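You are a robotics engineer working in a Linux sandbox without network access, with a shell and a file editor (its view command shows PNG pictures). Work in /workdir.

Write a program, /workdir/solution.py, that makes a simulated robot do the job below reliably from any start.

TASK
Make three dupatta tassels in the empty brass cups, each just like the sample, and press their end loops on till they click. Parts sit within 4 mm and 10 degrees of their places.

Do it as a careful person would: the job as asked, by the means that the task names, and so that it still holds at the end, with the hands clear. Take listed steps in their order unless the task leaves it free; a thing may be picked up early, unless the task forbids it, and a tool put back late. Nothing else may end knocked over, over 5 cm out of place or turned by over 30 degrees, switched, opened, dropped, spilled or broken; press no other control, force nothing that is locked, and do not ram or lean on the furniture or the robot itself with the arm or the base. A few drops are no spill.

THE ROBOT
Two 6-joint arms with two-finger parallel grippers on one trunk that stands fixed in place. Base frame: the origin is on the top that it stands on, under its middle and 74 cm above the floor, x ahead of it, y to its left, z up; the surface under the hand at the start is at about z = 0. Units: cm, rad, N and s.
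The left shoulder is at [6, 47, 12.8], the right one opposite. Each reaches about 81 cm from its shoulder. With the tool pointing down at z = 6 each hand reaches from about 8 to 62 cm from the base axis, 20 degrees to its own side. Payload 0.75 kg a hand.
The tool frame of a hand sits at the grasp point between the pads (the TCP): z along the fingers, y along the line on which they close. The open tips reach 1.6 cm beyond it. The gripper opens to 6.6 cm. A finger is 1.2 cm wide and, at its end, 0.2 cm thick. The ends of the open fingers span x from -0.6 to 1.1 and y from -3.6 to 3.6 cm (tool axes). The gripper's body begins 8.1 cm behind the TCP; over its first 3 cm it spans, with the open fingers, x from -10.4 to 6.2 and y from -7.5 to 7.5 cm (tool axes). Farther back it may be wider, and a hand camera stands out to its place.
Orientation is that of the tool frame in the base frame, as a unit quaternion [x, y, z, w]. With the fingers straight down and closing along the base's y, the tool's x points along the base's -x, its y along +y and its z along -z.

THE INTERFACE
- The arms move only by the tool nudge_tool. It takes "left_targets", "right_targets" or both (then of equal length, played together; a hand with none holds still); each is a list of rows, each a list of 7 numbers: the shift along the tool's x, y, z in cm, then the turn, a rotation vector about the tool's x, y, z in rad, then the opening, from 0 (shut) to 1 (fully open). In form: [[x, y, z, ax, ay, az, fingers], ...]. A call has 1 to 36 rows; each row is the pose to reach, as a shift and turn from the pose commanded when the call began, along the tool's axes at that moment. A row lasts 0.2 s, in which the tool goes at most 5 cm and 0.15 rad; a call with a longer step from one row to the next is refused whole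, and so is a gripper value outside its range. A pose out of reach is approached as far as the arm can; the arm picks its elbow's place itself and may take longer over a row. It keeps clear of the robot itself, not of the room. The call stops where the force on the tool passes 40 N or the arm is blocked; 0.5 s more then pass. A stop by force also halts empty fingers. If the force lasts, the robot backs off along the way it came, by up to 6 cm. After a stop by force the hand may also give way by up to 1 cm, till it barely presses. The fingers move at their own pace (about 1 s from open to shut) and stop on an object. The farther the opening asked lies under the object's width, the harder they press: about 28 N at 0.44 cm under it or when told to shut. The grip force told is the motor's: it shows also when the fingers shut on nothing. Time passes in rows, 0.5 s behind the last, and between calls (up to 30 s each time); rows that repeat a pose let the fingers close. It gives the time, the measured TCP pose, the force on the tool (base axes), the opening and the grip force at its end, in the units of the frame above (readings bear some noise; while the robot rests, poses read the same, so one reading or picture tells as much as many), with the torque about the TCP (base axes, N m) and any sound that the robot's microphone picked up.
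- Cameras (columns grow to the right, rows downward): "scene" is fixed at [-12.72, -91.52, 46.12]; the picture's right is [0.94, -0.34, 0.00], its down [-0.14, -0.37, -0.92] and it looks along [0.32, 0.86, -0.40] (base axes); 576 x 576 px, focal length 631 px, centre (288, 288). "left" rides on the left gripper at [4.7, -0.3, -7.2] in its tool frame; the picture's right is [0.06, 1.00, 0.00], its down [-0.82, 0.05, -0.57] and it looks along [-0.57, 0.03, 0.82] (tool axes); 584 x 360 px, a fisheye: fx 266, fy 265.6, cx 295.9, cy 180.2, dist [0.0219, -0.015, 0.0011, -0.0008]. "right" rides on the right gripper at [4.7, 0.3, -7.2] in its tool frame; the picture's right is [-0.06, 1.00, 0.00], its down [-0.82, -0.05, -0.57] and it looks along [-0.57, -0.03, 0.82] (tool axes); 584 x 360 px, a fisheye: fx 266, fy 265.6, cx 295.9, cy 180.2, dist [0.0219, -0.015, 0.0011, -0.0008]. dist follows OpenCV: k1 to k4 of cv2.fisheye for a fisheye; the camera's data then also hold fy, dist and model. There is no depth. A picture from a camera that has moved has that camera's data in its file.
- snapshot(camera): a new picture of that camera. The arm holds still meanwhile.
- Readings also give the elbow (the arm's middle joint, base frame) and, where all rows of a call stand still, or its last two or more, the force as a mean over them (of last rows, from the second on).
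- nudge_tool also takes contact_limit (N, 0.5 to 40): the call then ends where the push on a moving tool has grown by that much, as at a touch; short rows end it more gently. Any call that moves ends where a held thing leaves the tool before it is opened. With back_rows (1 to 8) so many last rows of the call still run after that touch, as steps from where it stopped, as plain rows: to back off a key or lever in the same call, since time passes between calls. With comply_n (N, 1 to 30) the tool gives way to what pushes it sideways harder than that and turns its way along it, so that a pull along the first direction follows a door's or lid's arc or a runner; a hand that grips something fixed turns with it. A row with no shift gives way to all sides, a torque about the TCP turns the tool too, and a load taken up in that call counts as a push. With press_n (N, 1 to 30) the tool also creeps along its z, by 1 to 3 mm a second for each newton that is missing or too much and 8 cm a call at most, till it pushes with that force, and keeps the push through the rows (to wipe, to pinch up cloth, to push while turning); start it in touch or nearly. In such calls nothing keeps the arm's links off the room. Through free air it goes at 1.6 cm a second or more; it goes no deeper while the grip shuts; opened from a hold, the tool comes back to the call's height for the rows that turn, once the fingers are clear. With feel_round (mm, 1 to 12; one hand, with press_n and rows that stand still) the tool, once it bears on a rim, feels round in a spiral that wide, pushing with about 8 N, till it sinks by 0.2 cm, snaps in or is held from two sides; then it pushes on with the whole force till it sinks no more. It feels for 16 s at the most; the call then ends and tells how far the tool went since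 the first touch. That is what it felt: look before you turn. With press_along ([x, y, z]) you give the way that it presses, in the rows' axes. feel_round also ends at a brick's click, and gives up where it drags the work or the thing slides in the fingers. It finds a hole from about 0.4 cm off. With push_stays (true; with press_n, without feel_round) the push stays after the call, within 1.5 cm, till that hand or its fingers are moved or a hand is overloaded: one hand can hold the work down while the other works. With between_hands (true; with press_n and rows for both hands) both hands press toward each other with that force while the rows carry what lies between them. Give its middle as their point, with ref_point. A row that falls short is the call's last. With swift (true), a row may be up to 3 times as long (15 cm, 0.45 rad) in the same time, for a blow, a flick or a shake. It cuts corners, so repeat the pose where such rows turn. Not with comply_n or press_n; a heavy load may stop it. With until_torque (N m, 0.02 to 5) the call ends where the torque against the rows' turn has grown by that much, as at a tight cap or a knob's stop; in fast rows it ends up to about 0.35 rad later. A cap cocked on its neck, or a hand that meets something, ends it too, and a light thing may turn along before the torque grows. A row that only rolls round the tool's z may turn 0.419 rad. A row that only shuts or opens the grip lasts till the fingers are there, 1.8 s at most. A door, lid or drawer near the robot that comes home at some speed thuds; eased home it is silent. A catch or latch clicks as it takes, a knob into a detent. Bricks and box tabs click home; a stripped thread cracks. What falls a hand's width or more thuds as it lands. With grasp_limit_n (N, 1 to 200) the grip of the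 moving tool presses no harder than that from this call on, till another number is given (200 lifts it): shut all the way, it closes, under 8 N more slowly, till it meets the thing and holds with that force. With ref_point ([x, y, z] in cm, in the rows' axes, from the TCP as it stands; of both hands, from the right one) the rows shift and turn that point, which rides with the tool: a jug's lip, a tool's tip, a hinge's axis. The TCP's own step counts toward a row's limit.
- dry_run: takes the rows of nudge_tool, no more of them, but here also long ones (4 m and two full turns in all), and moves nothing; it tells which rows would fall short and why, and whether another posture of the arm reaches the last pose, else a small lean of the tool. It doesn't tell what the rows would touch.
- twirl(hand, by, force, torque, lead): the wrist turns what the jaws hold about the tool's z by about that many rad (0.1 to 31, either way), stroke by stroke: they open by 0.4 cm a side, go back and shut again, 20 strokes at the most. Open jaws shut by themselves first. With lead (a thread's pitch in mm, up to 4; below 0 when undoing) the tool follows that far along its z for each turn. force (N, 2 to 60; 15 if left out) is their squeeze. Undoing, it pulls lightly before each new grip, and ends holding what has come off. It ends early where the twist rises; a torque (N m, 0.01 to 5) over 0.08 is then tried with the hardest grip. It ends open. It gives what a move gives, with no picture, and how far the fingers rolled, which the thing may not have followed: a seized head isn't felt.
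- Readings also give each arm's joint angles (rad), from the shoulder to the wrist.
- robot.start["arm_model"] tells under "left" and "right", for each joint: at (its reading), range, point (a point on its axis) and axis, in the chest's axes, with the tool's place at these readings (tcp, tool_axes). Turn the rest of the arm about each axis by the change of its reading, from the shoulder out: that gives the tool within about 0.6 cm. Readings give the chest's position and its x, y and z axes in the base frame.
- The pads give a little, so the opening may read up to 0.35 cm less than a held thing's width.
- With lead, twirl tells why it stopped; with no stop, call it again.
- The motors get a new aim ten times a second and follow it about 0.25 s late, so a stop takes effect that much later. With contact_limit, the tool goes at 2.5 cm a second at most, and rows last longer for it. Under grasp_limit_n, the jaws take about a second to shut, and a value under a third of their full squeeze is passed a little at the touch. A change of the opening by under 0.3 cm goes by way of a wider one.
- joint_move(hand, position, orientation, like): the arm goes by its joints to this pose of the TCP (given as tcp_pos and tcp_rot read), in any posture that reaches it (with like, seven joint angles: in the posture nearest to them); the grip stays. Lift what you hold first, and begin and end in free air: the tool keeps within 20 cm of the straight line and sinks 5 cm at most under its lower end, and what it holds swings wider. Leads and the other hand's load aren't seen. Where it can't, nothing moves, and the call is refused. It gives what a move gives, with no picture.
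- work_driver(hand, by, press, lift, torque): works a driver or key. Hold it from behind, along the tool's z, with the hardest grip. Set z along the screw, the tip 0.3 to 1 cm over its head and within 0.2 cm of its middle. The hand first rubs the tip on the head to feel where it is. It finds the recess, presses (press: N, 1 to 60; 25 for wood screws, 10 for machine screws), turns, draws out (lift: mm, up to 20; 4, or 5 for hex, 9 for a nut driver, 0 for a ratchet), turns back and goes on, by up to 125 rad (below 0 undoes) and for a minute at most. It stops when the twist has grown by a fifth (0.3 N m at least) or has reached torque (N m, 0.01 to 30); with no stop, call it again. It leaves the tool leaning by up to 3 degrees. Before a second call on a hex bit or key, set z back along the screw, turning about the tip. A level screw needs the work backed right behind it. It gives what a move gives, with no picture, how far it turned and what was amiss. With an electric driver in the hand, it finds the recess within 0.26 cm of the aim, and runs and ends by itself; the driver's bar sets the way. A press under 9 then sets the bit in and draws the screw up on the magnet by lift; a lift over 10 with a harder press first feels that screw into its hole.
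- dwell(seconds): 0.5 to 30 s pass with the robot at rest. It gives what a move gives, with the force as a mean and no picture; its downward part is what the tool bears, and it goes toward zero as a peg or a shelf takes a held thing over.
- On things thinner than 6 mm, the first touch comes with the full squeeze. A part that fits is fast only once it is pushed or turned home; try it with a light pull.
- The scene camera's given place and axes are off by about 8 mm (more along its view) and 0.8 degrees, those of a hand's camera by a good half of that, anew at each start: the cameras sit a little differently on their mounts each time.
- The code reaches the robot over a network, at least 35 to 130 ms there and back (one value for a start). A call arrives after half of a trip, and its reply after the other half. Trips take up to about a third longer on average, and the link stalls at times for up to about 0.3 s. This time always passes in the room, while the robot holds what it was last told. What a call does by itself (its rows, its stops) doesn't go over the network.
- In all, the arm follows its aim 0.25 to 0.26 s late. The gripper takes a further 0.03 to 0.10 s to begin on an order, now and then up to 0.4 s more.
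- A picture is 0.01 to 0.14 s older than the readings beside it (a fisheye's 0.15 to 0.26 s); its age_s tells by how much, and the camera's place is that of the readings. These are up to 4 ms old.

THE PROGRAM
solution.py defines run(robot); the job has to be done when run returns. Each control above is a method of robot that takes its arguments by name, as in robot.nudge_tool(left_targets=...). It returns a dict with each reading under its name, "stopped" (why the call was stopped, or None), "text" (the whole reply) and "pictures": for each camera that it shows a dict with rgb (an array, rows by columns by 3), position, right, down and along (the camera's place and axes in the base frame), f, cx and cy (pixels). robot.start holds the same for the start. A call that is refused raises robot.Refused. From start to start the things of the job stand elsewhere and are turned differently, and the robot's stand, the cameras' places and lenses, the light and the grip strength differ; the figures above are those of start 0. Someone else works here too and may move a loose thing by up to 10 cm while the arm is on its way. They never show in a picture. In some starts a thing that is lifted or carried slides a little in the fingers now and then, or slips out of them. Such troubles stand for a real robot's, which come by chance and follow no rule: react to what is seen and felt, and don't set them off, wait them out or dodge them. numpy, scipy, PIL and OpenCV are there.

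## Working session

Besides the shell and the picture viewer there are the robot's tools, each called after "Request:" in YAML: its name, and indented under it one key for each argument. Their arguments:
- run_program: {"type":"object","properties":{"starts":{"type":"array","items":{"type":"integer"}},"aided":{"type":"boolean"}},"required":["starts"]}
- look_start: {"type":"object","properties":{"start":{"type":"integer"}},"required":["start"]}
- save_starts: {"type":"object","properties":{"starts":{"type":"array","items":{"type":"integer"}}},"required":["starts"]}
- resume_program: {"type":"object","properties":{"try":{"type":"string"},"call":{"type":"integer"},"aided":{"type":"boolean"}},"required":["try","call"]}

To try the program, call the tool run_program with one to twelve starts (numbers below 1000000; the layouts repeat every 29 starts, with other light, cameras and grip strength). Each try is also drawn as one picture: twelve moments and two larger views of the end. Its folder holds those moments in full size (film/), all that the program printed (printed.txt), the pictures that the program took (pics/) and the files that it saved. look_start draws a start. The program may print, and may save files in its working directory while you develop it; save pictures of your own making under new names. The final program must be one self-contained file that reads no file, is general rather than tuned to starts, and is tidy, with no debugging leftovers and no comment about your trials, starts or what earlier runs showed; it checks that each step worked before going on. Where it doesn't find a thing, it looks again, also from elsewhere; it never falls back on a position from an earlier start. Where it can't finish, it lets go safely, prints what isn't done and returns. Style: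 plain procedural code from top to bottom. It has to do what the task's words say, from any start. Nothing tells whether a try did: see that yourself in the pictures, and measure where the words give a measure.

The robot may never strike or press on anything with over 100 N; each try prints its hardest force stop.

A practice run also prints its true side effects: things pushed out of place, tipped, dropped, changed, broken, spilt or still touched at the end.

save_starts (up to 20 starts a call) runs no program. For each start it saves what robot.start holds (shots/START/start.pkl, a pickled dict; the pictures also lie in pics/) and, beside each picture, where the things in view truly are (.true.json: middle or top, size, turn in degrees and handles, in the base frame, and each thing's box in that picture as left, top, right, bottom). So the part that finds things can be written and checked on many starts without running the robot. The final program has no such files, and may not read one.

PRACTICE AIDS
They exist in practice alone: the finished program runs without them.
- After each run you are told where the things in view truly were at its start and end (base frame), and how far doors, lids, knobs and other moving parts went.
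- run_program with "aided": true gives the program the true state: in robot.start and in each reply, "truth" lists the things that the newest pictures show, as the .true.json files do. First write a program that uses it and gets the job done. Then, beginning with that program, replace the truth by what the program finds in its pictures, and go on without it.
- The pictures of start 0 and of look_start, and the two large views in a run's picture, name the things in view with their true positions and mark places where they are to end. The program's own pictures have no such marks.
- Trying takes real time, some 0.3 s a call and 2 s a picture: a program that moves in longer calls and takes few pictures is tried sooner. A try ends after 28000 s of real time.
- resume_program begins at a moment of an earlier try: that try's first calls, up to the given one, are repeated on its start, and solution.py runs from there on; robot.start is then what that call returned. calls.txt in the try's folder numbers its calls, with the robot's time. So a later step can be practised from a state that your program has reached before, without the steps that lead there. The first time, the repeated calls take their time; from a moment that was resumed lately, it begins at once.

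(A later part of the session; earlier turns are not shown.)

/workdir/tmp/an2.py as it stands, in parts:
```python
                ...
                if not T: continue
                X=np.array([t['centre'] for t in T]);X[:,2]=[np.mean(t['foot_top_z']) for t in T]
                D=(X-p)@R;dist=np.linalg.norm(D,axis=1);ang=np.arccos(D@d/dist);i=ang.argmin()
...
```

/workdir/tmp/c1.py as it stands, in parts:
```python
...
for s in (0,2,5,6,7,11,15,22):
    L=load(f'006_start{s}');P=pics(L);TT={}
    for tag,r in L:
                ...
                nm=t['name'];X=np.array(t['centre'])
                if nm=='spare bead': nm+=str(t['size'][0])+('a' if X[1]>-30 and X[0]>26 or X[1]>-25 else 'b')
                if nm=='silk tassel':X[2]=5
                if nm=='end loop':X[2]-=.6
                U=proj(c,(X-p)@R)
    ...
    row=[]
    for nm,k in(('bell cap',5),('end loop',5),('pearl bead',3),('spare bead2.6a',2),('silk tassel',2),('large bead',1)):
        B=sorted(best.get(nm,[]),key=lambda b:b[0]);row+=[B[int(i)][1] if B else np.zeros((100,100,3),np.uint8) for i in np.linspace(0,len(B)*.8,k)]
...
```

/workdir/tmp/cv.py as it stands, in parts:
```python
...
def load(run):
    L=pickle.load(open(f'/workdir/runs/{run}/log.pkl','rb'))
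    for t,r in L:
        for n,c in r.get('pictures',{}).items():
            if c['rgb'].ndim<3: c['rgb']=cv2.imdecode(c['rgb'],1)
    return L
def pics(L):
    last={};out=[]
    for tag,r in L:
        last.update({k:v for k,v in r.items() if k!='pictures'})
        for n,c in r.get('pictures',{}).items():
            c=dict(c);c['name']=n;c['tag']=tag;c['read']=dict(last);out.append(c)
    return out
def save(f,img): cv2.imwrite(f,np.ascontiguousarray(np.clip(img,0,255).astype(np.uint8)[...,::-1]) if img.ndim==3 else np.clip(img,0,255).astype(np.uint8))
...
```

View /workdir/tmp/a.png

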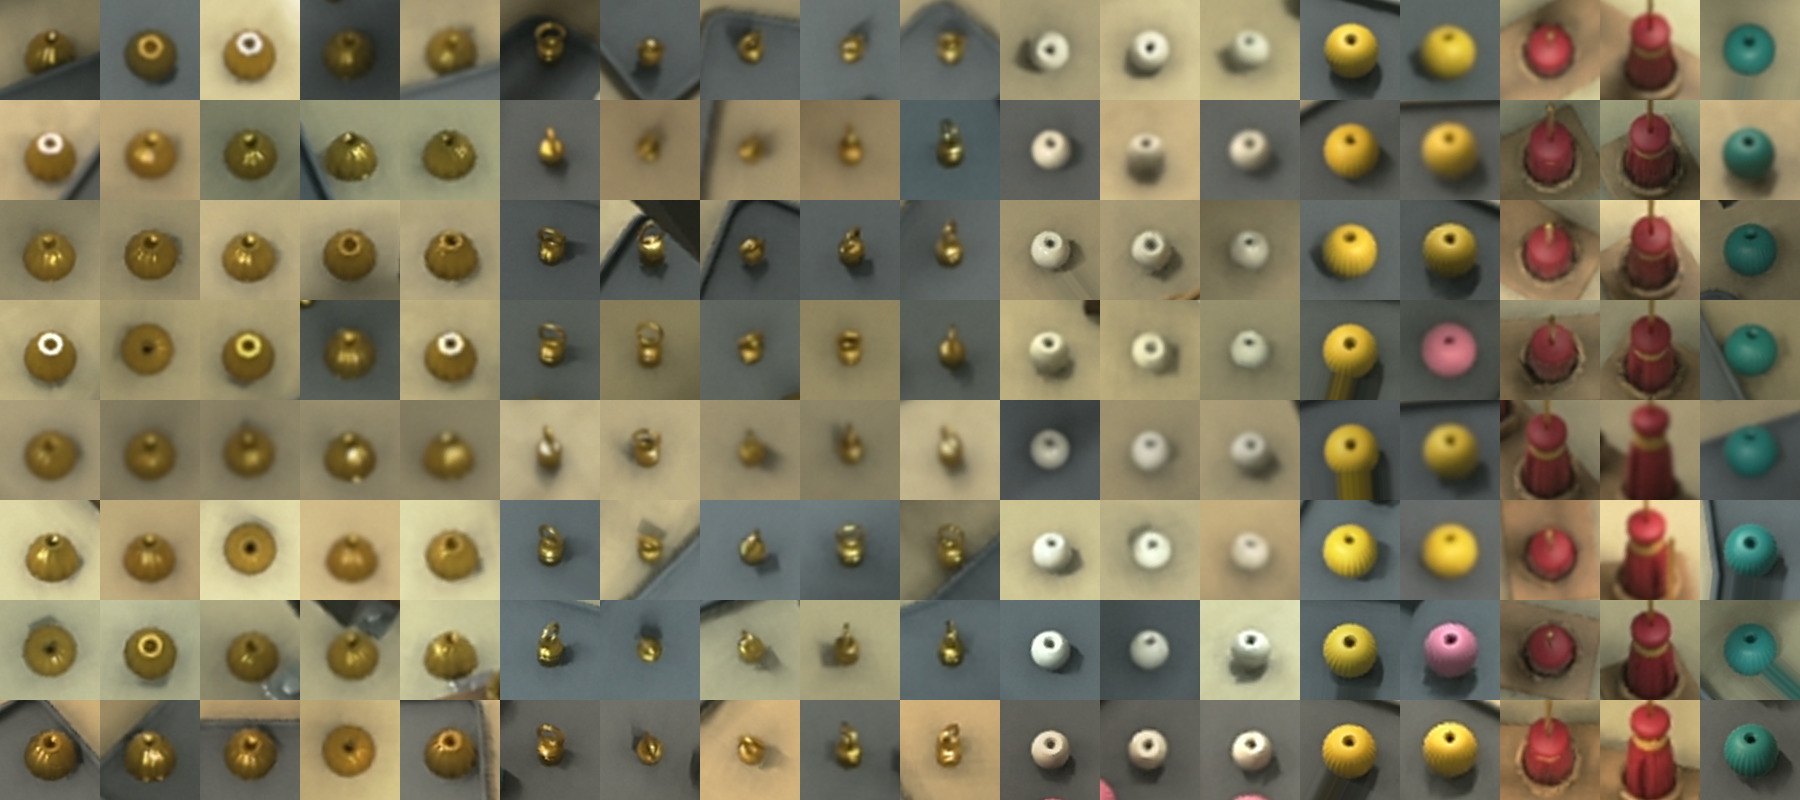

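```bash
cd /workdir; mkdir -p src; cat > src/a_head.py <<'E'
"""Make three tassels like the sample: tassel, bell cap, large bead, pearl bead, end loop.

The hand cameras first survey the table. The same pictures calibrate both arms, so that all later
poses are true ones and not merely what the motors read. Every part is then picked, carried and
set on under the eye of the cameras. Lengths are in cm, angles in rad.
"""
import cv2
import numpy as np
from scipy import ndimage, sparse
from scipy.sparse.linalg import splu
from scipy.spatial.transform import Rotation

HANDS = ("left", "right")
INWARD = {"left": -1, "right": 1}
JOINTS = [0, 1, 3, 4, 5, 6]
UP = np.array([0.0, 0.0, 1.0])
FULL_OPENING = 6.6
TRAY_FLOOR = 0.4

# Spread of an arm's errors: base shift and lean, joint zeros, shift and turn of the hand.
ERROR_SPREAD = np.r_[0.8, 0.3, 0.3, np.radians([0.3, 0.3, 1.0, 0.5, 0.5, 2.7, 2.2, 2.7]),
                     0.1, 0.1, 0.1, np.radians([0.35, 0.35, 0.35])]
JOINT_NOISE = np.array([0.9, 0.8, 0.8, 1.0, 1.0, 1.2]) * 1e-3
FRICTION_LAG = np.array([3.0, 12.0, 8.0, 2.5, 4.0, 3.5]) * 1e-3

# Outline of a fingertip in the tool frame; y counts outward from the finger's pad.
FINGERTIP = np.array([[1.244, 1.107, -0.4], [0.924, 0.007, 1.61], [-0.103, -0.007, 1.56], [-1.007, 0.246, -0.9]])


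def ball(radius, height, hole):
    """Profile of a bead as (radius, height) pairs."""
    angle = np.linspace(-1, 1, 13) * np.arccos(hole / radius)
    return np.c_[radius * np.cos(angle), height / 2 * (1 + np.sin(angle) / np.sin(angle[-1]))]


# Profiles of the things, all of which are round about an upright axis.
SHAPE = {
    "bead": ball(1.3, 2.3, 0.45),
    "pearl": ball(0.95, 1.6, 0.42),
    "cap": np.array([[1.25, 0], [1.2, 0.35], [1.08, 0.7], [0.88, 1.05], [0.62, 1.37], [0.42, 1.6]]),
    "loop": np.array([[0.63, 0], [0.63, 1.0], [0.45, 1.25]]),
    "cup": np.array([[1.8, 0], [1.8, 2.2]]),
    "tassel": np.array([[1.25, 0], [1.1, 3.5], [0.9, 6.5], [0.6, 6.9]]),
}
SHAPE["spare"] = SHAPE["bead"]

# Weights on red, green and blue, each relative to the table's, that make a thing stand out.
GOLD = (0.0, 1.0, -1.0)
TINT = {"bead": (-1.0, 1.0, 0.0), "pearl": (0.0, -0.4, 1.0), "cap": GOLD, "loop": GOLD, "spare": GOLD,
        "cup": (0.0, 1.0, -1.25), "tassel": (1.0, -1.0, 0.0)}

ARM = {}
VIEWS = []
MARKS = []
WORLD = {}


class Trouble(Exception):
    """A step did not work."""


# ---------------------------------------------------------------- geometry

def unit(v):
    return v / np.linalg.norm(v, axis=-1, keepdims=True)


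def length(v):
    return np.linalg.norm(v, axis=-1)


def turn(vector):
    return cv2.Rodrigues(np.asarray(vector, float))[0]


def turn_of(matrix):
    return Rotation.from_matrix(matrix).as_rotvec()


def axes_of(*columns):
    return Rotation.from_matrix(np.array(columns, float).T).as_matrix()


def wrap(angle):
    return (angle + np.pi) % (2 * np.pi) - np.pi


def level(heading):
    return np.array([np.cos(heading), np.sin(heading), 0.0])


def attitude(heading, tilt):
    """Tool axes with the fingers leaning from straight down toward the heading."""
    return turn(UP * heading) @ turn([0, np.pi - tilt, 0])


E
cat > src/b_arm.py <<'E'
# ---------------------------------------------------------------- arms

def load_arm(hand, start):
    model, picture = start["arm_model"][hand], start["pictures"][hand]
    chest = UP * start["chest position"][2]
    position = np.array(start[hand + "_tcp_pos"], float)
    axes = Rotation.from_quat(start[hand + "_tcp_rot"]).as_matrix()
    ARM[hand] = {
        "axis": unit(np.array(model["axis"], float)[JOINTS]), "point": np.array(model["point"])[JOINTS] + chest,
        "at": np.array(model["at"])[JOINTS], "range": np.array(model["range"])[JOINTS],
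        "tcp": np.array(model["tcp"]) + chest, "axes": axes_of(*model["tool_axes"]),
        "errors": np.zeros(len(ERROR_SPREAD)), "order": (position, axes), "grip": 1.0,
        "lag": {1: FRICTION_LAG.copy(), -1: -FRICTION_LAG}, "way": np.zeros(6),
        "lens": {key: picture[key] for key in ("f", "fy", "cx", "cy", "dist")},
        "mount": (axes.T @ (picture["position"] - position),
                  axes.T @ axes_of(picture["right"], picture["down"], picture["along"])),
    }
    take_reading(hand, start)
    ARM[hand]["aim"] = ARM[hand]["q"]


def chain(hand, q, true=True):
    """Tool position and axes, and each joint's axis and place: as they truly are, or as read."""
    arm = ARM[hand]
    errors = arm["errors"] * true
    axes = turn([errors[3], errors[4], 0])
    shift = arm["point"][0] - axes @ arm["point"][0] + errors[:3]
    joint_axes, joint_points = [], []
    for axis, point, angle in zip(arm["axis"], arm["point"], q - arm["at"] + errors[5:11]):
        joint_axes.append(axes @ axis)
        joint_points.append(axes @ point + shift)
        axes = axes @ turn(axis * angle)
        shift = joint_points[-1] - axes @ point
    tool = axes @ arm["axes"]
    position = axes @ arm["tcp"] + shift + tool @ errors[11:14]
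    return position, tool @ turn(errors[14:]), np.array(joint_axes), np.array(joint_points)


def take_reading(hand, reply):
    """Note the joint angles, made finer by the tool's position, which has more digits."""
    arm = ARM[hand]
    q = np.array(reply[hand + "_joint angles"], float)[JOINTS]
    position, _, axes, points = chain(hand, q, true=False)
    rates = np.cross(axes, position - points).T
    miss = np.array(reply[hand + "_tcp_pos"]) - position
    arm["q"] = q + rates.T @ np.linalg.solve(rates @ rates.T + 400 * np.eye(3), miss)
    arm["width"] = reply[hand + "_grip_width"]


def pose(hand):
    return chain(hand, ARM[hand]["q"])[:2]


def bearing(hand, position):
    """Direction and distance of a place from the arm's base."""
    offset = position[:2] - ARM[hand]["point"][0, :2]
    return np.arctan2(offset[1], offset[0]), length(offset)


def solve(hand, position, axes, q=None):
    """Joint angles that truly reach a pose, or None."""
    arm = ARM[hand]
    if q is None:
        direction = bearing(hand, position - 20 * axes[:, 2])[0]
        roll = wrap(direction - np.arctan2(-axes[0, 1], axes[1, 1]))
        q = np.array([direction * INWARD[hand], 0.0, 1.8, 0.0, 0.9, roll * INWARD[hand]])
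    for _ in range(25):
        here, tool, joint_axes, points = chain(hand, q)
        miss = np.r_[position - here, 20 * cv2.Rodrigues(axes @ tool.T)[0].ravel()]
        if abs(miss).max() < 2e-3:
            inside = (q > arm["range"][:, 0] + 0.06).all() and (q < arm["range"][:, 1] - 0.06).all()
            return q if inside and q[2] > 0.33 and q[4] > 0.15 else None
        rates = np.vstack([np.cross(joint_axes, here - points).T, 20 * joint_axes.T])
        step = np.linalg.solve(rates.T @ rates + 0.02 * np.eye(6), rates.T @ miss)
        q = q + step * min(1, 0.4 / abs(step).max())
    return None


def drive(hand, goals, settle=2, **options):
    """Run through joint goals, one a row. Each joint is led by the lag that its friction causes."""
    arm = ARM[hand]
    last, aims = arm["q"], []
    began, aim = last, arm["aim"]
    for goal in goals:
        moving = abs(goal - last) > 4e-4
        arm["way"] = np.where(moving, np.sign(goal - last), arm["way"])
        began = np.where(moving, last, began)
        aim = np.where(moving, goal + np.where(arm["way"] > 0, arm["lag"][1], arm["lag"][-1]), aim)
        last = np.where(moving, goal, last)
        aims.append(aim)
    before = arm["q"]
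    reply = send(hand, aims + [aim] * settle, **options)
    lag = arm["aim"] - arm["q"]
    for way in (1, -1):
        pulled = (arm["way"] == way) & (last != before) & (reply["stopped"] is None)
        arm["lag"][way] = np.where(pulled, lag, arm["lag"][way])
    return reply


def send(hand, aims, **options):
    """Command joint aims as rows of tool poses."""
    arm = ARM[hand]
    poses = []
    for aim in aims:
        before = poses[-1][0] if poses else arm["aim"]
        (p0, r0), (p1, r1) = chain(hand, before, False)[:2], chain(hand, aim, False)[:2]
        count = int(max(length(p1 - p0) / 4.8, length(turn_of(r1 @ r0.T)) / 0.14)) + 1
        for q in np.linspace(before, aim, count + 1)[1:]:
            poses.append((q, *chain(hand, q, False)[:2]))
    for first in range(0, len(poses), 36):
        batch = poses[first:first + 36]
        origin, axes = arm["order"]
        rows = [np.r_[axes.T @ (p - origin), turn_of(axes.T @ r), arm["grip"]].tolist() for _, p, r in batch]
        reply = WORLD["robot"].nudge_tool(**{hand + "_targets": rows}, **options)
        for each in HANDS:
            take_reading(each, reply)
        arm["aim"], arm["order"] = batch[-1][0], batch[-1][1:]
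        if reply["stopped"]:
            arm["aim"], arm["order"] = arm["q"], chain(hand, arm["q"], False)[:2]
            break
    return reply


def route(hand, start, end, pace):
    """Poses from one to another, swung round the arm's base, easing in and out."""
    (a0, r0), (a1, r1) = bearing(hand, start[0]), bearing(hand, end[0])
    own0, own1 = turn(-UP * a0) @ start[1], turn(-UP * a1) @ end[1]
    twist = turn_of(own1 @ own0.T)
    span = max(np.hypot(length(end[0] - start[0]), 0.1 * (a1 - a0) * r0), 28 * length(twist), 28 * abs(a1 - a0))
    poses = []
    for t in np.linspace(0, 1, int(1.25 * span / pace) + 2)[1:]:
        t = 0.5 * t + 0.5 * t * t * (3 - 2 * t)
        angle, radius = a0 + t * (a1 - a0), r0 + t * (r1 - r0)
        position = ARM[hand]["point"][0] + radius * level(angle)
        position[2] = start[0][2] + t * (end[0][2] - start[0][2])
        poses.append((position, turn(UP * angle) @ turn(t * twist) @ own0))
    return poses


def follow(hand, poses, q):
    """Joint goals for a row of poses, or None if one is out of reach."""
    goals = []
    for position, axes in poses:
        q = solve(hand, position, axes, q)
        if q is None:
            return None
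        goals.append(q)
    return goals


def go(hand, *stops, pace=3.0, **options):
    """Move the tool through true poses."""
    poses = [pose(hand)]
    for stop in stops:
        poses += route(hand, poses[-1], stop, pace)
    goals = follow(hand, poses[1:], ARM[hand]["q"])
    if goals is None:
        raise Trouble(f"the {hand} hand cannot reach {np.round(stops[-1][0], 1)}")
    reply = drive(hand, goals, **options)
    if reply["stopped"]:
        raise Trouble(f"the {hand} hand was stopped: {reply['stopped']}")
    return reply


def trim(hand, position, axes, within=0.04, tries=5):
    """Take out what is left of a position error, mostly with the wrist, which moves most finely."""
    arm = ARM[hand]
    ease = np.array([1.0, 0.8, 1.2, 5.0, 5.0, 5.0])
    for _ in range(tries):
        here, tool, joint_axes, points = chain(hand, arm["q"])
        weight = np.array([1, 1, 0.5])
        if length((position - here) * weight) < within:
            return
        rates = np.vstack([(np.cross(joint_axes, here - points) * weight).T, 2.0 * joint_axes.T]) * ease
        miss = np.r_[(position - here) * weight, 2.0 * turn_of(axes @ tool.T)]
        step = ease * np.linalg.solve(rates.T @ rates + 20 * np.eye(6), rates.T @ miss)
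        drive(hand, [arm["q"] + step], settle=1)


def grip(hand, width, rows=1):
    """Set the opening in cm; 0 shuts the fingers with their full force."""
    ARM[hand]["grip"] = float(np.clip(width / FULL_OPENING, 0, 1))
    return send(hand, [ARM[hand]["aim"]] * rows)


E
cat > src/c_vision.py <<'E'
# ---------------------------------------------------------------- pictures

def bend(lens, angle):
    k = lens["dist"]
    square = angle * angle
    return 1 + square * (k[0] + square * (k[1] + square * (k[2] + square * k[3])))


def project(lens, points):
    """Pixels of points given in the camera's frame."""
    radius = np.hypot(points[..., 0], points[..., 1]) + 1e-9
    angle = np.arctan2(radius, points[..., 2])
    scale = angle * bend(lens, angle) / radius
    return np.stack([lens["cx"] + lens["f"] * scale * points[..., 0],
                     lens["cy"] + lens["fy"] * scale * points[..., 1]], -1)


def rays(lens, pixels):
    """Directions of pixels in the camera's frame."""
    x, y = (pixels[..., 0] - lens["cx"]) / lens["f"], (pixels[..., 1] - lens["cy"]) / lens["fy"]
    radius = angle = np.hypot(x, y) + 1e-9
    for _ in range(5):
        angle = radius / bend(lens, angle)
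    return np.stack([np.sin(angle) * x / radius, np.sin(angle) * y / radius, np.cos(angle)], -1)


def sample(image, pixels):
    grid = pixels.reshape(-1, pixels.shape[-2], 2).astype(np.float32)
    values = cv2.remap(image, grid, None, cv2.INTER_LINEAR, borderMode=cv2.BORDER_REPLICATE)
    return values.reshape(pixels.shape[:-1] + image.shape[2:])


def place_view(view):
    """Work out where the camera stood, by the calibration as it is now."""
    offset, mount = ARM[view["hand"]]["mount"]
    position, tool, view["joint axes"], view["joint points"] = chain(view["hand"], view["q"] + view["noise"])
    view["tcp"], view["tool"], view["eye"], view["axes"] = position, tool, position + tool @ offset, tool @ mount


def snap(hand):
    """Take a picture with a hand's camera."""
    arm = ARM[hand]
    picture = WORLD["robot"].snapshot(camera=hand)["pictures"][hand]
    view = {"hand": hand, "lens": arm["lens"], "rgb": np.asarray(picture["rgb"]), "q": arm["q"],
            "noise": np.zeros(6), "width": arm["width"], "sights": []}
    place_view(view)
    VIEWS.append(view)
    return view


def local(view, points):
    return (points - view["eye"]) @ view["axes"]


def pixels_of(view, points):
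    return project(view["lens"], local(view, points))


def on_plane(view, pixels, height):
    """Where the rays of pixels meet a level plane."""
    direction = rays(view["lens"], pixels) @ view["axes"].T
    reach = (height - view["eye"][2]) / np.minimum(direction[..., 2], -1e-3)
    return view["eye"] + direction * reach[..., None]


def table_colour(views):
    """The table's colour: the commonest bright, warm tint in the upper part of the pictures."""
    rgb = np.vstack([view["rgb"][4:120:3, 90:-90:3].reshape(-1, 3) for view in views]) + 1.0
    tint = np.log(rgb[:, [0, 2]] / rgb[:, [1]])
    keep = (rgb[:, 1] > 70) & (rgb.max(1) < 250) & (tint[:, 0] - tint[:, 1] > 0.1)
    middle = np.median(tint[keep], 0)
    for _ in range(3):
        middle = np.median(tint[keep & (length(tint - middle) < 0.07)], 0)
    return np.exp([middle[0], 0, middle[1]]).astype(np.float32)


def colours(view):
    """The picture with the table's colour as (1, 1, 1)."""
    if WORLD.get("shown") is not view:
        image = view["rgb"].astype(np.float32) / ARM[view["hand"]]["table colour"]
        coarse = image[::4, ::4].reshape(-1, 3) + 1
        table = coarse[(np.ptp(np.log(coarse), axis=1) < 0.07) & (coarse[:, 1] > 75), 1]
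        WORLD["shown"], WORLD["colours"] = view, image / np.float32(np.median(table) if len(table) > 300 else 170)
    return WORLD["colours"]


def in_sight(view, pixels, margin=3):
    height, width = view["rgb"].shape[:2]
    x, y = pixels[..., 0], pixels[..., 1]
    inside = (x > margin) & (x < width - 1 - margin) & (y > margin) & (y < height - 1 - margin)
    return inside & (np.hypot(x - view["lens"]["cx"], y - view["lens"]["cy"]) < 280)


def behind_fingers(view, pixels, grow=2):
    """Which pixels the hand's own fingers cover."""
    if WORLD.get("masked") is not view:
        offset, mount = ARM[view["hand"]]["mount"]
        mask = np.zeros(view["rgb"].shape[:2], np.uint8)
        for side in (-1, 1):
            corners = FINGERTIP + [0, view["width"] / 2, 0]
            corners[0] += 2.2 * (corners[0] - corners[1])
            corners[3] += 2.0 * (corners[3] - corners[2])
            edge = np.vstack([np.linspace(corners[k], corners[k + 1], 8) for k in range(3)]) * [1, side, 1]
            outline = project(view["lens"], (edge - offset) @ mount)
            far = 300 + 400 * side
            outline = np.vstack([[far, outline[0, 1]], outline, [outline[-1, 0], 500], [far, 500]])
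            cv2.fillPoly(mask, [np.round(outline).astype(np.int32)], 1)
        WORLD["masked"], WORLD["finger gap"] = view, cv2.distanceTransform(1 - mask, cv2.DIST_L2, 3)
    return sample(WORLD["finger gap"], pixels) <= grow


def find_edges(image, pixels, normals, reach):
    """Along each normal, the offset at which the image falls most steeply, and that fall a pixel."""
    steps = np.arange(-reach - 2, reach + 2.01, 0.25)
    profiles = sample(image, pixels[:, None] + steps[:, None] * normals[:, None])
    fall = -4 * ndimage.gaussian_filter1d(profiles, 3.2, axis=1, order=1)
    best = fall[:, 8:-8].argmax(1) + 8
    a, b, c = (fall[np.arange(len(best)), best + k] for k in (-1, 0, 1))
    peak = (b >= a) & (b >= c)
    return steps[best] + 0.25 * np.clip(0.5 * (a - c) / np.minimum(a - 2 * b + c, -1e-9), -1, 1), b * peak


def edge_step(rates, offsets, weights, scale, stiffness):
    """Robust least squares step that brings an outline onto its edges, and the misses left."""
    step = np.zeros(rates.shape[1])
    for spread in (3 * scale, 2 * scale, scale, scale):
        w = weights / (1 + ((offsets - rates @ step) / spread) ** 2) ** 2
        step = np.linalg.solve(rates.T @ (rates * w[:, None]) + stiffness, rates.T @ (w * offsets))
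    return step, offsets - rates @ step


def pixel_rates(lens, points, normals):
    """How fast outline points move along their normals when they shift in the camera's frame."""
    moved = project(lens, points[:, None] + 1e-3 * np.eye(3)) - project(lens, points)[:, None]
    return np.einsum("nkj,nj->nk", moved, normals) * 1e3


def calibrate_mount(hand, views):
    """Find where the camera truly sits from the outline of the open fingertips."""
    arm = ARM[hand]
    lens, (offset, mount) = arm["lens"], arm["mount"]
    bright = -np.sort([view["rgb"][..., 0] for view in views], 0)[-3].astype(np.float32)
    points, along = [], []
    for side in (-1, 1):
        corners = (FINGERTIP + [0, np.mean([view["width"] for view in views]) / 2, 0]) * [1, side, 1]
        for k, count in enumerate((10, 8, 12)):
            points.append(corners[k] + (corners[k + 1] - corners[k]) * np.linspace(0.15, 0.85, count)[:, None])
            along.append(np.tile((corners[k + 1] - corners[k]) * side, (count, 1)))
    points, along = (np.vstack(points) - offset) @ mount, np.vstack(along) @ mount
    tangent = unit(project(lens, points + 0.01 * along) - project(lens, points))
    normals = np.c_[-tangent[:, 1], tangent[:, 0]]
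    shifts = np.mgrid[-1.2:1.21:0.08, -1.6:1.61:0.08, -2.1:2.11:0.3].reshape(3, -1).T
    pixels, smooth = project(lens, points + shifts[:, None]), cv2.GaussianBlur(bright, (0, 0), 1.5)
    shift = shifts[(sample(smooth, pixels - 3 * normals) - sample(smooth, pixels + 3 * normals)).sum(1).argmax()]
    roll, middle = 0.0, unit(points.mean(0))
    for reach in (4, 3, 2, 2):
        moved = points @ turn(middle * roll).T + shift
        offsets, falls = find_edges(bright, project(lens, moved), normals, reach)
        rates = pixel_rates(lens, moved, normals)
        rates = np.c_[rates, (rates * np.cross(middle, moved)).sum(1)]
        step, misses = edge_step(rates, offsets, 1.0 * (falls > 6), 0.6, np.diag([1, 1, 1, 100]))
        shift, roll = shift + step[:3], roll + step[3]
    if np.mean((abs(misses) < 1) & (falls > 6)) < 0.7:
        raise Trouble(f"the {hand} camera does not show its fingertips")
    mount = mount @ turn(-middle * roll)
    arm["mount"] = (offset - mount @ shift, mount)


def silhouette(lens, profile, foot, axis, count=40):
    """Points on the outline of a round, convex thing, their pixels and outward normals."""
    across = unit(np.cross(axis, foot + 1e-3))
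    angle = np.arange(48)[:, None] * np.pi / 24
    ring = 1.0012 * (np.cos(angle) * across + np.sin(angle) * np.cross(axis, across))
    points = (foot + profile[:, 1, None, None] * axis + profile[:, 0, None, None] * ring).reshape(-1, 3)
    hull = cv2.convexHull(project(lens, points).astype(np.float32), returnPoints=False).ravel()
    points = points[np.r_[hull, hull[0]]]
    run = np.r_[0, np.cumsum(length(np.diff(project(lens, points), axis=0)))]
    spots = (np.arange(count) + np.array([[0.5], [0.25], [0.75]])) * run[-1] / count
    points = np.stack([np.interp(spots, run, points[:, k]) for k in range(3)], -1)
    pixels, before, after = project(lens, points)
    normals = unit((after - before)[:, ::-1] * [1, -1])
    return points[0], pixels, normals * np.sign((normals * (pixels - pixels.mean(0))).sum())


def tinted(view, kind):
    return colours(view) @ np.array(TINT[kind], np.float32)


def middle_of(kind):
    return SHAPE[kind][-1, 1] / 2


def fit_outline(view, kind, foot, axis=UP, reach=4.0):
    """Fit a thing's outline near where it is expected. Gives a sight: its middle in the camera's frame."""
    lens, image, profile = view["lens"], tinted(view, kind), SHAPE[kind]
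    foot, axis = local(view, foot), axis @ view["axes"]
    for span in (reach, max(2.0, reach / 2), 2.0, 1.5):
        points, pixels, normals = silhouette(lens, profile, foot, axis)
        shown = in_sight(view, pixels) & ~behind_fingers(view, pixels)
        if kind == "loop":
            shown &= (points - foot) @ axis < 1.0
        if shown.sum() < 12:
            return None
        offsets, falls = find_edges(image, pixels, normals, span)
        weights = shown * np.clip(falls / max(np.median(falls[shown]), 0.01), 0, 1) ** 2
        rates, ray = pixel_rates(lens, points, normals), unit(foot)
        size = profile[:, 0].max() * lens["f"] / length(foot)
        stiffness = 1e-2 * np.eye(3) + np.outer(ray, ray) * (40 / length(foot)) ** 2
        step, misses = edge_step(rates, offsets, weights, 0.5 + 0.015 * size, stiffness)
        foot = foot + step
    good = shown & (abs(misses) < 0.7 + 0.02 * size) & (falls > 0.012)
    grasp = rates[good].T @ rates[good] * 0.5 / len(good) / (0.25 + 0.004 * size) ** 2 * 4
    ray = unit(foot)
    spread = np.linalg.inv(grasp + 1e-3 * np.eye(3)) + np.outer(ray, ray) * (0.3 * length(foot) / size) ** 2
    return {"kind": kind, "middle": foot + middle_of(kind) * axis, "weight": np.linalg.cholesky(np.linalg.inv(spread)).T,
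            "match": good.sum() / shown.sum(), "shown": shown.mean(), "fall": np.median(falls[shown]),
            "pixels": pixels, "normals": normals, "size": size}


def seen_at(view, sight):
    """Foot of a sighted thing by the picture alone."""
    return view["eye"] + view["axes"] @ sight["middle"] - UP * middle_of(sight["kind"])


def ground_at(view, sight, height):
    """Foot of a sighted thing, if it stands at that height."""
    lift = middle_of(sight["kind"])
    return on_plane(view, project(view["lens"], sight["middle"]), height + lift) - UP * lift


def tints(rgb):
    """Redness, blueness and brightness as logarithms; all are 0 on the table."""
    log = np.log(np.maximum(rgb, 0) + 0.03)
    return log[..., 0] - log[..., 1], log[..., 2] - log[..., 1], log[..., 1]


def grounds(rgb):
    """Which colours are the table's and which the tray's."""
    red, blue, bright = tints(rgb)
    return (abs(red) < 0.08) & (abs(blue) < 0.14), (red < -0.06) & (red > -0.35) & (blue > 0.14) & (bright < -0.15)


def blobs(view, mask, height):
    """Patches of a mask as (place on a level plane, width in cm)."""
    count, labels, stats, centres = cv2.connectedComponentsWithStats(mask.astype(np.uint8))
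    found = []
    for k in range(1, count):
        if stats[k, 4] >= 14 and in_sight(view, centres[k]):
            place = on_plane(view, centres[k], height)
            distance = length(place - view["eye"])
            if distance < 62 and view["eye"][2] - height > 0.3 * distance:
                found.append((place, 2 * np.sqrt(stats[k, 4] / np.pi) * distance / view["lens"]["f"]))
    return found


def spot_parts(view):
    """Sights of all small parts that stand on the table or the tray."""
    image = colours(view)
    red, blue, bright = tints(cv2.GaussianBlur(image, (0, 0), 0.8))
    gold = (blue < -0.25) & (red < 0.3)
    masks = [(("bead",), (red < -0.42) & (blue < 0.4) & (bright > -1.4)), (("cap", "loop"), gold)]
    masks += [(("pearl",), (blue > 0.06) & (abs(red + 0.06) < 0.13) & (bright + blue > least)) for least in (-0.05, 0.2)]
    sights = []
    for kinds, mask in masks:
        mask = cv2.morphologyEx(mask.astype(np.uint8), cv2.MORPH_CLOSE, np.ones((3, 3), np.uint8))
        for place, width in blobs(view, mask, 1.0):
            for kind in kinds:
                if 0.55 < width / (2 * SHAPE[kind][:, 0].max()) < (1.7 if kind == "loop" else 1.3):
                    foot = on_plane(view, pixels_of(view, place), 0.2 + middle_of(kind) + 0.25 * (kind == "loop"))
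                    foot[2] = 0.2
                    sight = check_part(view, fit_outline(view, kind, foot, reach=2.5 + 60 / length(place - view["eye"])))
                    if sight and all(length(unit(sight["middle"]) - unit(other["middle"])) * length(sight["middle"]) > 1
                                     for other in sights):
                        sights.append(sight)
    return sights


def check_part(view, sight):
    """Keep a sight only if outline, size and surroundings are those of a part standing free."""
    if not sight or sight["shown"] < 0.6 or sight["match"] < 0.6:
        return None
    foot = ground_at(view, sight, 0.2)
    ratio = length(sight["middle"]) / length(foot + UP * middle_of(sight["kind"]) - view["eye"])
    if abs(np.log(ratio)) > 0.1 + 1.0 / sight["size"]:
        return None
    image, pixels = colours(view), sight["pixels"]
    around = pixels + sight["normals"] * (3 + 0.25 * sight["size"])
    table, tray = grounds(sample(image, around)[in_sight(view, around, 0) & ~behind_fingers(view, around)])
    if len(table) < 12 or np.mean(table | tray) < 0.5:
        return None
    sight["floor"] = TRAY_FLOOR * (tray.sum() > table.sum())
    sight["bright"] = np.percentile(tints(sample(image, 0.6 * pixels + 0.4 * pixels.mean(0)))[2], 40)
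    if sight["kind"] == "cap" and sight["bright"] > -0.2:
        spare = fit_outline(view, "spare", foot - UP * 0.3)
        if spare and spare["match"] >= sight["match"]:
            return {**sight, **spare}
    return sight


E
cat > src/d_map.py <<'E'
# ---------------------------------------------------------------- map and calibration

def new_mark(kind, foot, floor=None):
    """A thing on the map; its floor is the height it is known to stand at."""
    MARKS.append({"kind": kind, "foot": np.array(foot, float), "floor": floor, "there": True})
    return MARKS[-1]


def adjust(rounds=2):
    """Fit both arms' errors, the readings' noise and the things' places to all sights."""
    views = [view for view in VIEWS if any("mark" in sight for sight in view["sights"])]
    marks = list({id(s["mark"]): s["mark"] for view in views for s in view["sights"] if "mark" in s}.values())
    size = len(ERROR_SPREAD)
    first_mark = 2 * size + 6 * len(views)
    column = {id(mark): first_mark + 3 * k for k, mark in enumerate(marks)}
    for _ in range(rounds):
        values, rows, columns, misses = [], [], [], []
        for k, view in enumerate(views):
            place_view(view)
            sights = [sight for sight in view["sights"] if "mark" in sight]
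            points = np.array([s["mark"]["foot"] + UP * middle_of(s["kind"]) for s in sights])
            weight = np.array([s["weight"] for s in sights])
            miss = np.einsum("nij,nj->ni", weight, np.array([s["middle"] for s in sights]) - local(view, points))
            trust = 1 / np.sqrt(1 + (miss ** 2).sum(1) / 12)
            for sight, value in zip(sights, length(miss)):
                sight["miss"] = value
            spins = np.vstack([np.eye(3)[:2], view["joint axes"], view["tool"].T])
            hubs = np.vstack([view["joint points"][[0, 0]], view["joint points"], [view["tcp"]] * 3])
            swing = np.cross(spins, points[:, None] - hubs)
            plain, own = np.tile(np.eye(3), (len(sights), 1, 1)), np.tile(view["tool"].T, (len(sights), 1, 1))
            rates = np.concatenate([-plain, -swing[:, :8], -own, -swing[:, 8:], -swing[:, 2:8], plain], 1)
            rates = np.einsum("nij,nkj->nik", weight @ view["axes"].T * trust[:, None, None], rates)
            shared = np.r_[HANDS.index(view["hand"]) * size + np.arange(size), 2 * size + 6 * k + np.arange(6)]
            where = np.array([np.r_[shared, column[id(s["mark"])] + np.arange(3)] for s in sights])
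            rows.append(np.repeat(sum(map(len, misses)) + np.arange(miss.size), where.shape[1]))
            columns.append(np.repeat(where, 3, 0).ravel())
            values.append(rates.ravel())
            misses.append((miss * trust[:, None]).ravel())
        firmness = [ERROR_SPREAD ** -2] * 2 + [JOINT_NOISE ** -2] * len(views)
        pull = [-ARM[hand]["errors"] for hand in HANDS] + [-view["noise"] for view in views]
        for mark in marks:
            drop = 0.0 if mark["floor"] is None else mark["floor"] - mark["foot"][2]
            firmness.append([1e-2, 1e-2, 1e-2 if mark["floor"] is None else 1 / (0.02 ** 2 + (drop / 3) ** 2)])
            pull.append(UP * drop)
        firmness, pull, misses = np.concatenate(firmness), np.concatenate(pull), np.concatenate(misses)
        rates = sparse.csr_matrix((np.concatenate(values), (np.concatenate(rows), np.concatenate(columns))),
                                  (len(misses), len(pull)))
        step = splu((rates.T @ rates + sparse.diags(firmness)).tocsc()).solve(rates.T @ misses + firmness * pull)
        for k, hand in enumerate(HANDS):
            ARM[hand]["errors"] = ARM[hand]["errors"] + step[k * size:(k + 1) * size]
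        for k, view in enumerate(views):
            view["noise"] = view["noise"] + step[2 * size + 6 * k:][:6]
        for mark in marks:
            mark["foot"] = mark["foot"] + step[column[id(mark)]:][:3]
    for view in VIEWS:
        place_view(view)


def gather(views, gate):
    """Group sights of one kind that lie within the gate of each other into marks."""
    MARKS.clear()
    loose = [(view, sight, ground_at(view, sight, sight["floor"])) for view in views for sight in view["sights"]]
    for _, sight, _ in loose:
        sight.pop("mark", None)
    while loose:
        places = np.array([place[:2] for _, _, place in loose])
        kinds = np.array([sight["kind"] for _, sight, _ in loose])
        gaps = length(places[:, None] - places) + 99 * (kinds[:, None] != kinds)
        seed = np.maximum(1 - (gaps / gate) ** 2, 0).sum(1).argmax()
        group = {}
        for k in np.argsort(gaps[seed]):
            if gaps[seed, k] < gate:
                group.setdefault(id(loose[k][0]), k)
        if len(group) < 2:
            break
        members = [loose[k] for k in group.values()]
        floor = np.median([sight["floor"] for _, sight, _ in members] + [members[0][1]["floor"]] * (1 - len(group) % 2))
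        mark = new_mark(str(kinds[seed]), np.r_[np.mean([place[:2] for _, _, place in members], 0), floor], floor)
        mark["count"] = len(members)
        for _, sight, _ in members:
            sight["mark"] = mark
        loose = [item for k, item in enumerate(loose) if k not in group.values()]


E
cat > tmp/off.py <<'E'
from cv import load,pics,save,grid,pickle,sys
import time,glob
exec(''.join(open(f).read() for f in sorted(glob.glob('/workdir/src/[a-y]_*.py'))))
def truths(L):
    TT={}
    for tag,r in L:
        for t in r.get('truth',[]): TT[t['name'],tuple(t['centre'])]=t
    return list(TT.values())
NAME={'bead':'large bead','pearl':'pearl bead','cap':'bell cap','loop':'end loop','spare':'spare bead','tassel':'silk tassel'}
def replay(run):
    L=load(run);ARM.clear();VIEWS.clear();MARKS.clear();WORLD.clear()
    for h in HANDS: load_arm(h,L[0][1])
    class Rb:
        def snapshot(s,camera): return {'pictures':{camera:s.c}}
    WORLD['robot']=rb=Rb()
    for c in pics(L):
        if c['name']=='scene' or c['tag'] in('fing','start'): continue
        take_reading(c['name'],c['read']);rb.c=c;snap(c['name'])
    return L
def show(view,scale=1):
    im=cv2.resize(view['rgb'],None,fx=scale,fy=scale,interpolation=cv2.INTER_CUBIC)
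    for s in view['sights']:
        for p in s['pixels']: cv2.circle(im,tuple(np.round((p+.5)*scale-.5).astype(int)),0,(255,0,255) if 'mark' in s else (255,0,0),-1)
        cv2.putText(im,s['kind'][:2],tuple((s['pixels'].max(0)*scale).astype(int)),0,.4,(0,0,255))
    return im
E
cat > tmp/t1.py <<'E'
from off import *
np.set_printoptions(suppress=True,precision=2,linewidth=200)
for s in sys.argv[1:]:
    L=replay(f'006_start{s}');T=truths(L);t0=time.time()
    for h in HANDS:
        V=[v for v in VIEWS if v['hand']==h];m0=ARM[h]['mount'][0]
        calibrate_mount(h,V);ARM[h]['table colour']=table_colour(V)
    t1=time.time()
    for v in VIEWS: place_view(v);v['sights']=spot_parts(v)
    t2=time.time()
    for gate in(4,3,2,1.2):
        gather(VIEWS,gate);adjust(3)
    t3=time.time()
    for v in VIEWS: v['sights']=spot_parts(v)
    for gate in(1.2,.8):
        gather(VIEWS,gate);adjust(3)
    print(s,np.round([t1-t0,t2-t1,t3-t2],2),'lone',[x['kind'] for v in VIEWS for x in v['sights'] if 'mark' not in x],'miss',np.percentile([x['miss'] for v in VIEWS for x in v['sights'] if 'mark' in x],[50,90]))
    E=[]
    for m in MARKS:
        X=np.array([[*t['centre'][:2],t['foot_top_z'][0]] for t in T if t['name']==NAME[m['kind']]]);d=m['foot']-X[length(X-m['foot']).argmin()];E.append(d)
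    E=np.array(E);print('   mean',np.median(E,0),' '.join(f"{m['kind']}:{m['count']}"+(f"{d}" if length(d-np.median(E,0))>.3 else '') for m,d in zip(MARKS,E)))
    save('tmp/a.png',grid([show(v) for v in VIEWS[:12]],3))
E
python3 tmp/t1.py 0 2 5 6 7 11 15 22
```

```text
0 [2.36 3.21 0.3 ] lone ['loop', 'pearl', 'pearl', 'cap', 'pearl', 'cap', 'cap', 'cap', 'cap', 'loop', 'pearl'] miss [1.04 1.74]
   mean [ 0.2  -0.22  0.  ] bead:17 bead:14 spare:10 cap:10 cap:9 cap:8 bead:8 loop:7 loop:6 loop:5 pearl:4 pearl:4 loop:2[ 4.69  6.43 -0.4 ]
2 [2.45 2.62 0.31] lone ['pearl', 'loop', 'loop', 'bead', 'cap', 'cap', 'pearl', 'cap'] miss [0.85 1.76]
   mean [ 0.02 -0.44  0.  ] bead:17 cap:16[ 0.39 -0.64 -0.04] bead:13[ 0.09 -0.85  0.  ] spare:12 cap:11[ 0.43 -0.36 -0.01] pearl:11 loop:11 cap:10 loop:9[-0.31 -0.64  0.  ] pearl:9 loop:7[-0.41 -0.78 -0.01] bead:5[-0.42 -0.44  0.  ] pearl:3
5 [1.39 3.82 0.4 ] lone ['pearl', 'loop', 'pearl', 'loop', 'cap', 'cap', 'cap'] miss [1.01 1.63]
   mean [-0.05 -0.29  0.  ] cap:18 cap:14 bead:12 spare:12 loop:11 bead:11 loop:10 pearl:10 loop:9 bead:7 cap:5 pearl:3 pearl:3
6 [1.72 3.35 0.42] lone ['pearl', 'pearl', 'cap', 'cap', 'cap', 'loop'] miss [1.04 1.57]
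   mean [-0.84 -0.03  0.01] spare:13 bead:12 cap:12 loop:11 bead:10 cap:10 pearl:10 loop:9 bead:8 loop:7 cap:6 pearl:6 pearl:6 cap:2[35.28 33.78 -0.4 ] cap:2[-1.55 10.74  0.01]
7 [0.93 2.97 0.37] lone ['loop', 'cap', 'cap', 'loop', 'pearl'] miss [0.97 1.7 ]
   mean [-0.5  -0.44  0.01] loop:14 cap:14 bead:13 loop:11 spare:10 bead:10 pearl:10 bead:8 cap:7 pearl:7 cap:6 pearl:6 loop:2
11 [1.08 3.15 0.35] lone ['pearl', 'pearl', 'pearl', 'cap', 'cap', 'cap'] miss [1.  1.8]
   mean [0.01 0.13 0.  ] cap:18 bead:12 spare:10 cap:10 pearl:9 loop:9 pearl:9 loop:8 cap:8 bead:8 loop:7 bead:7 pearl:2
15 [1.59 3.29 0.36] lone ['cap', 'pearl', 'cap'] miss [0.74 1.49]
   mean [ 0.31 -0.65  0.  ] bead:15 bead:15 pearl:12 pearl:12 loop:12[ 0.08 -0.87  0.01] loop:11[ 0.78 -0.53  0.01] spare:11 loop:10[-0.02 -0.86 -0.  ] bead:9[-0.09 -0.63  0.  ] cap:9[ 0.59 -1.08 -0.01] cap:8[ 0.94 -0.81 -0.01] cap:5[-0.08 -0.53 -0.02] pearl:4[ 0.31 -0.29  0.01] cap:2[18.34  6.85  0.  ] cap:2[-18.98 -16.92   0.4 ]
22 [1.29 4.01 0.43] lone ['cap', 'pearl', 'pearl', 'loop', 'pearl', 'cap', 'pearl', 'pearl', 'cap'] miss [0.89 1.68]
   mean [ 0.03  0.12 -0.  ] bead:14 cap:13 loop:12 pearl:12 spare:12 bead:12 cap:12 cap:11 pearl:10 loop:9 bead:9 pearl:8 loop:7 cap:2[12.75  4.96  0.  ]
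```

```bash
cd /workdir; ls; wc -l src/*.py; ls runs
```

```text
dev
pics
runs
shots
solution.py
src
start0
tmp
   96 src/a_head.py
  185 src/b_arm.py
  299 src/c_vision.py
   84 src/d_map.py
  664 total
003_start1
004_start4
005_start10
005_start4
006_start0
006_start11
006_start15
006_start2
006_start22
006_start5
006_start6
006_start7
```

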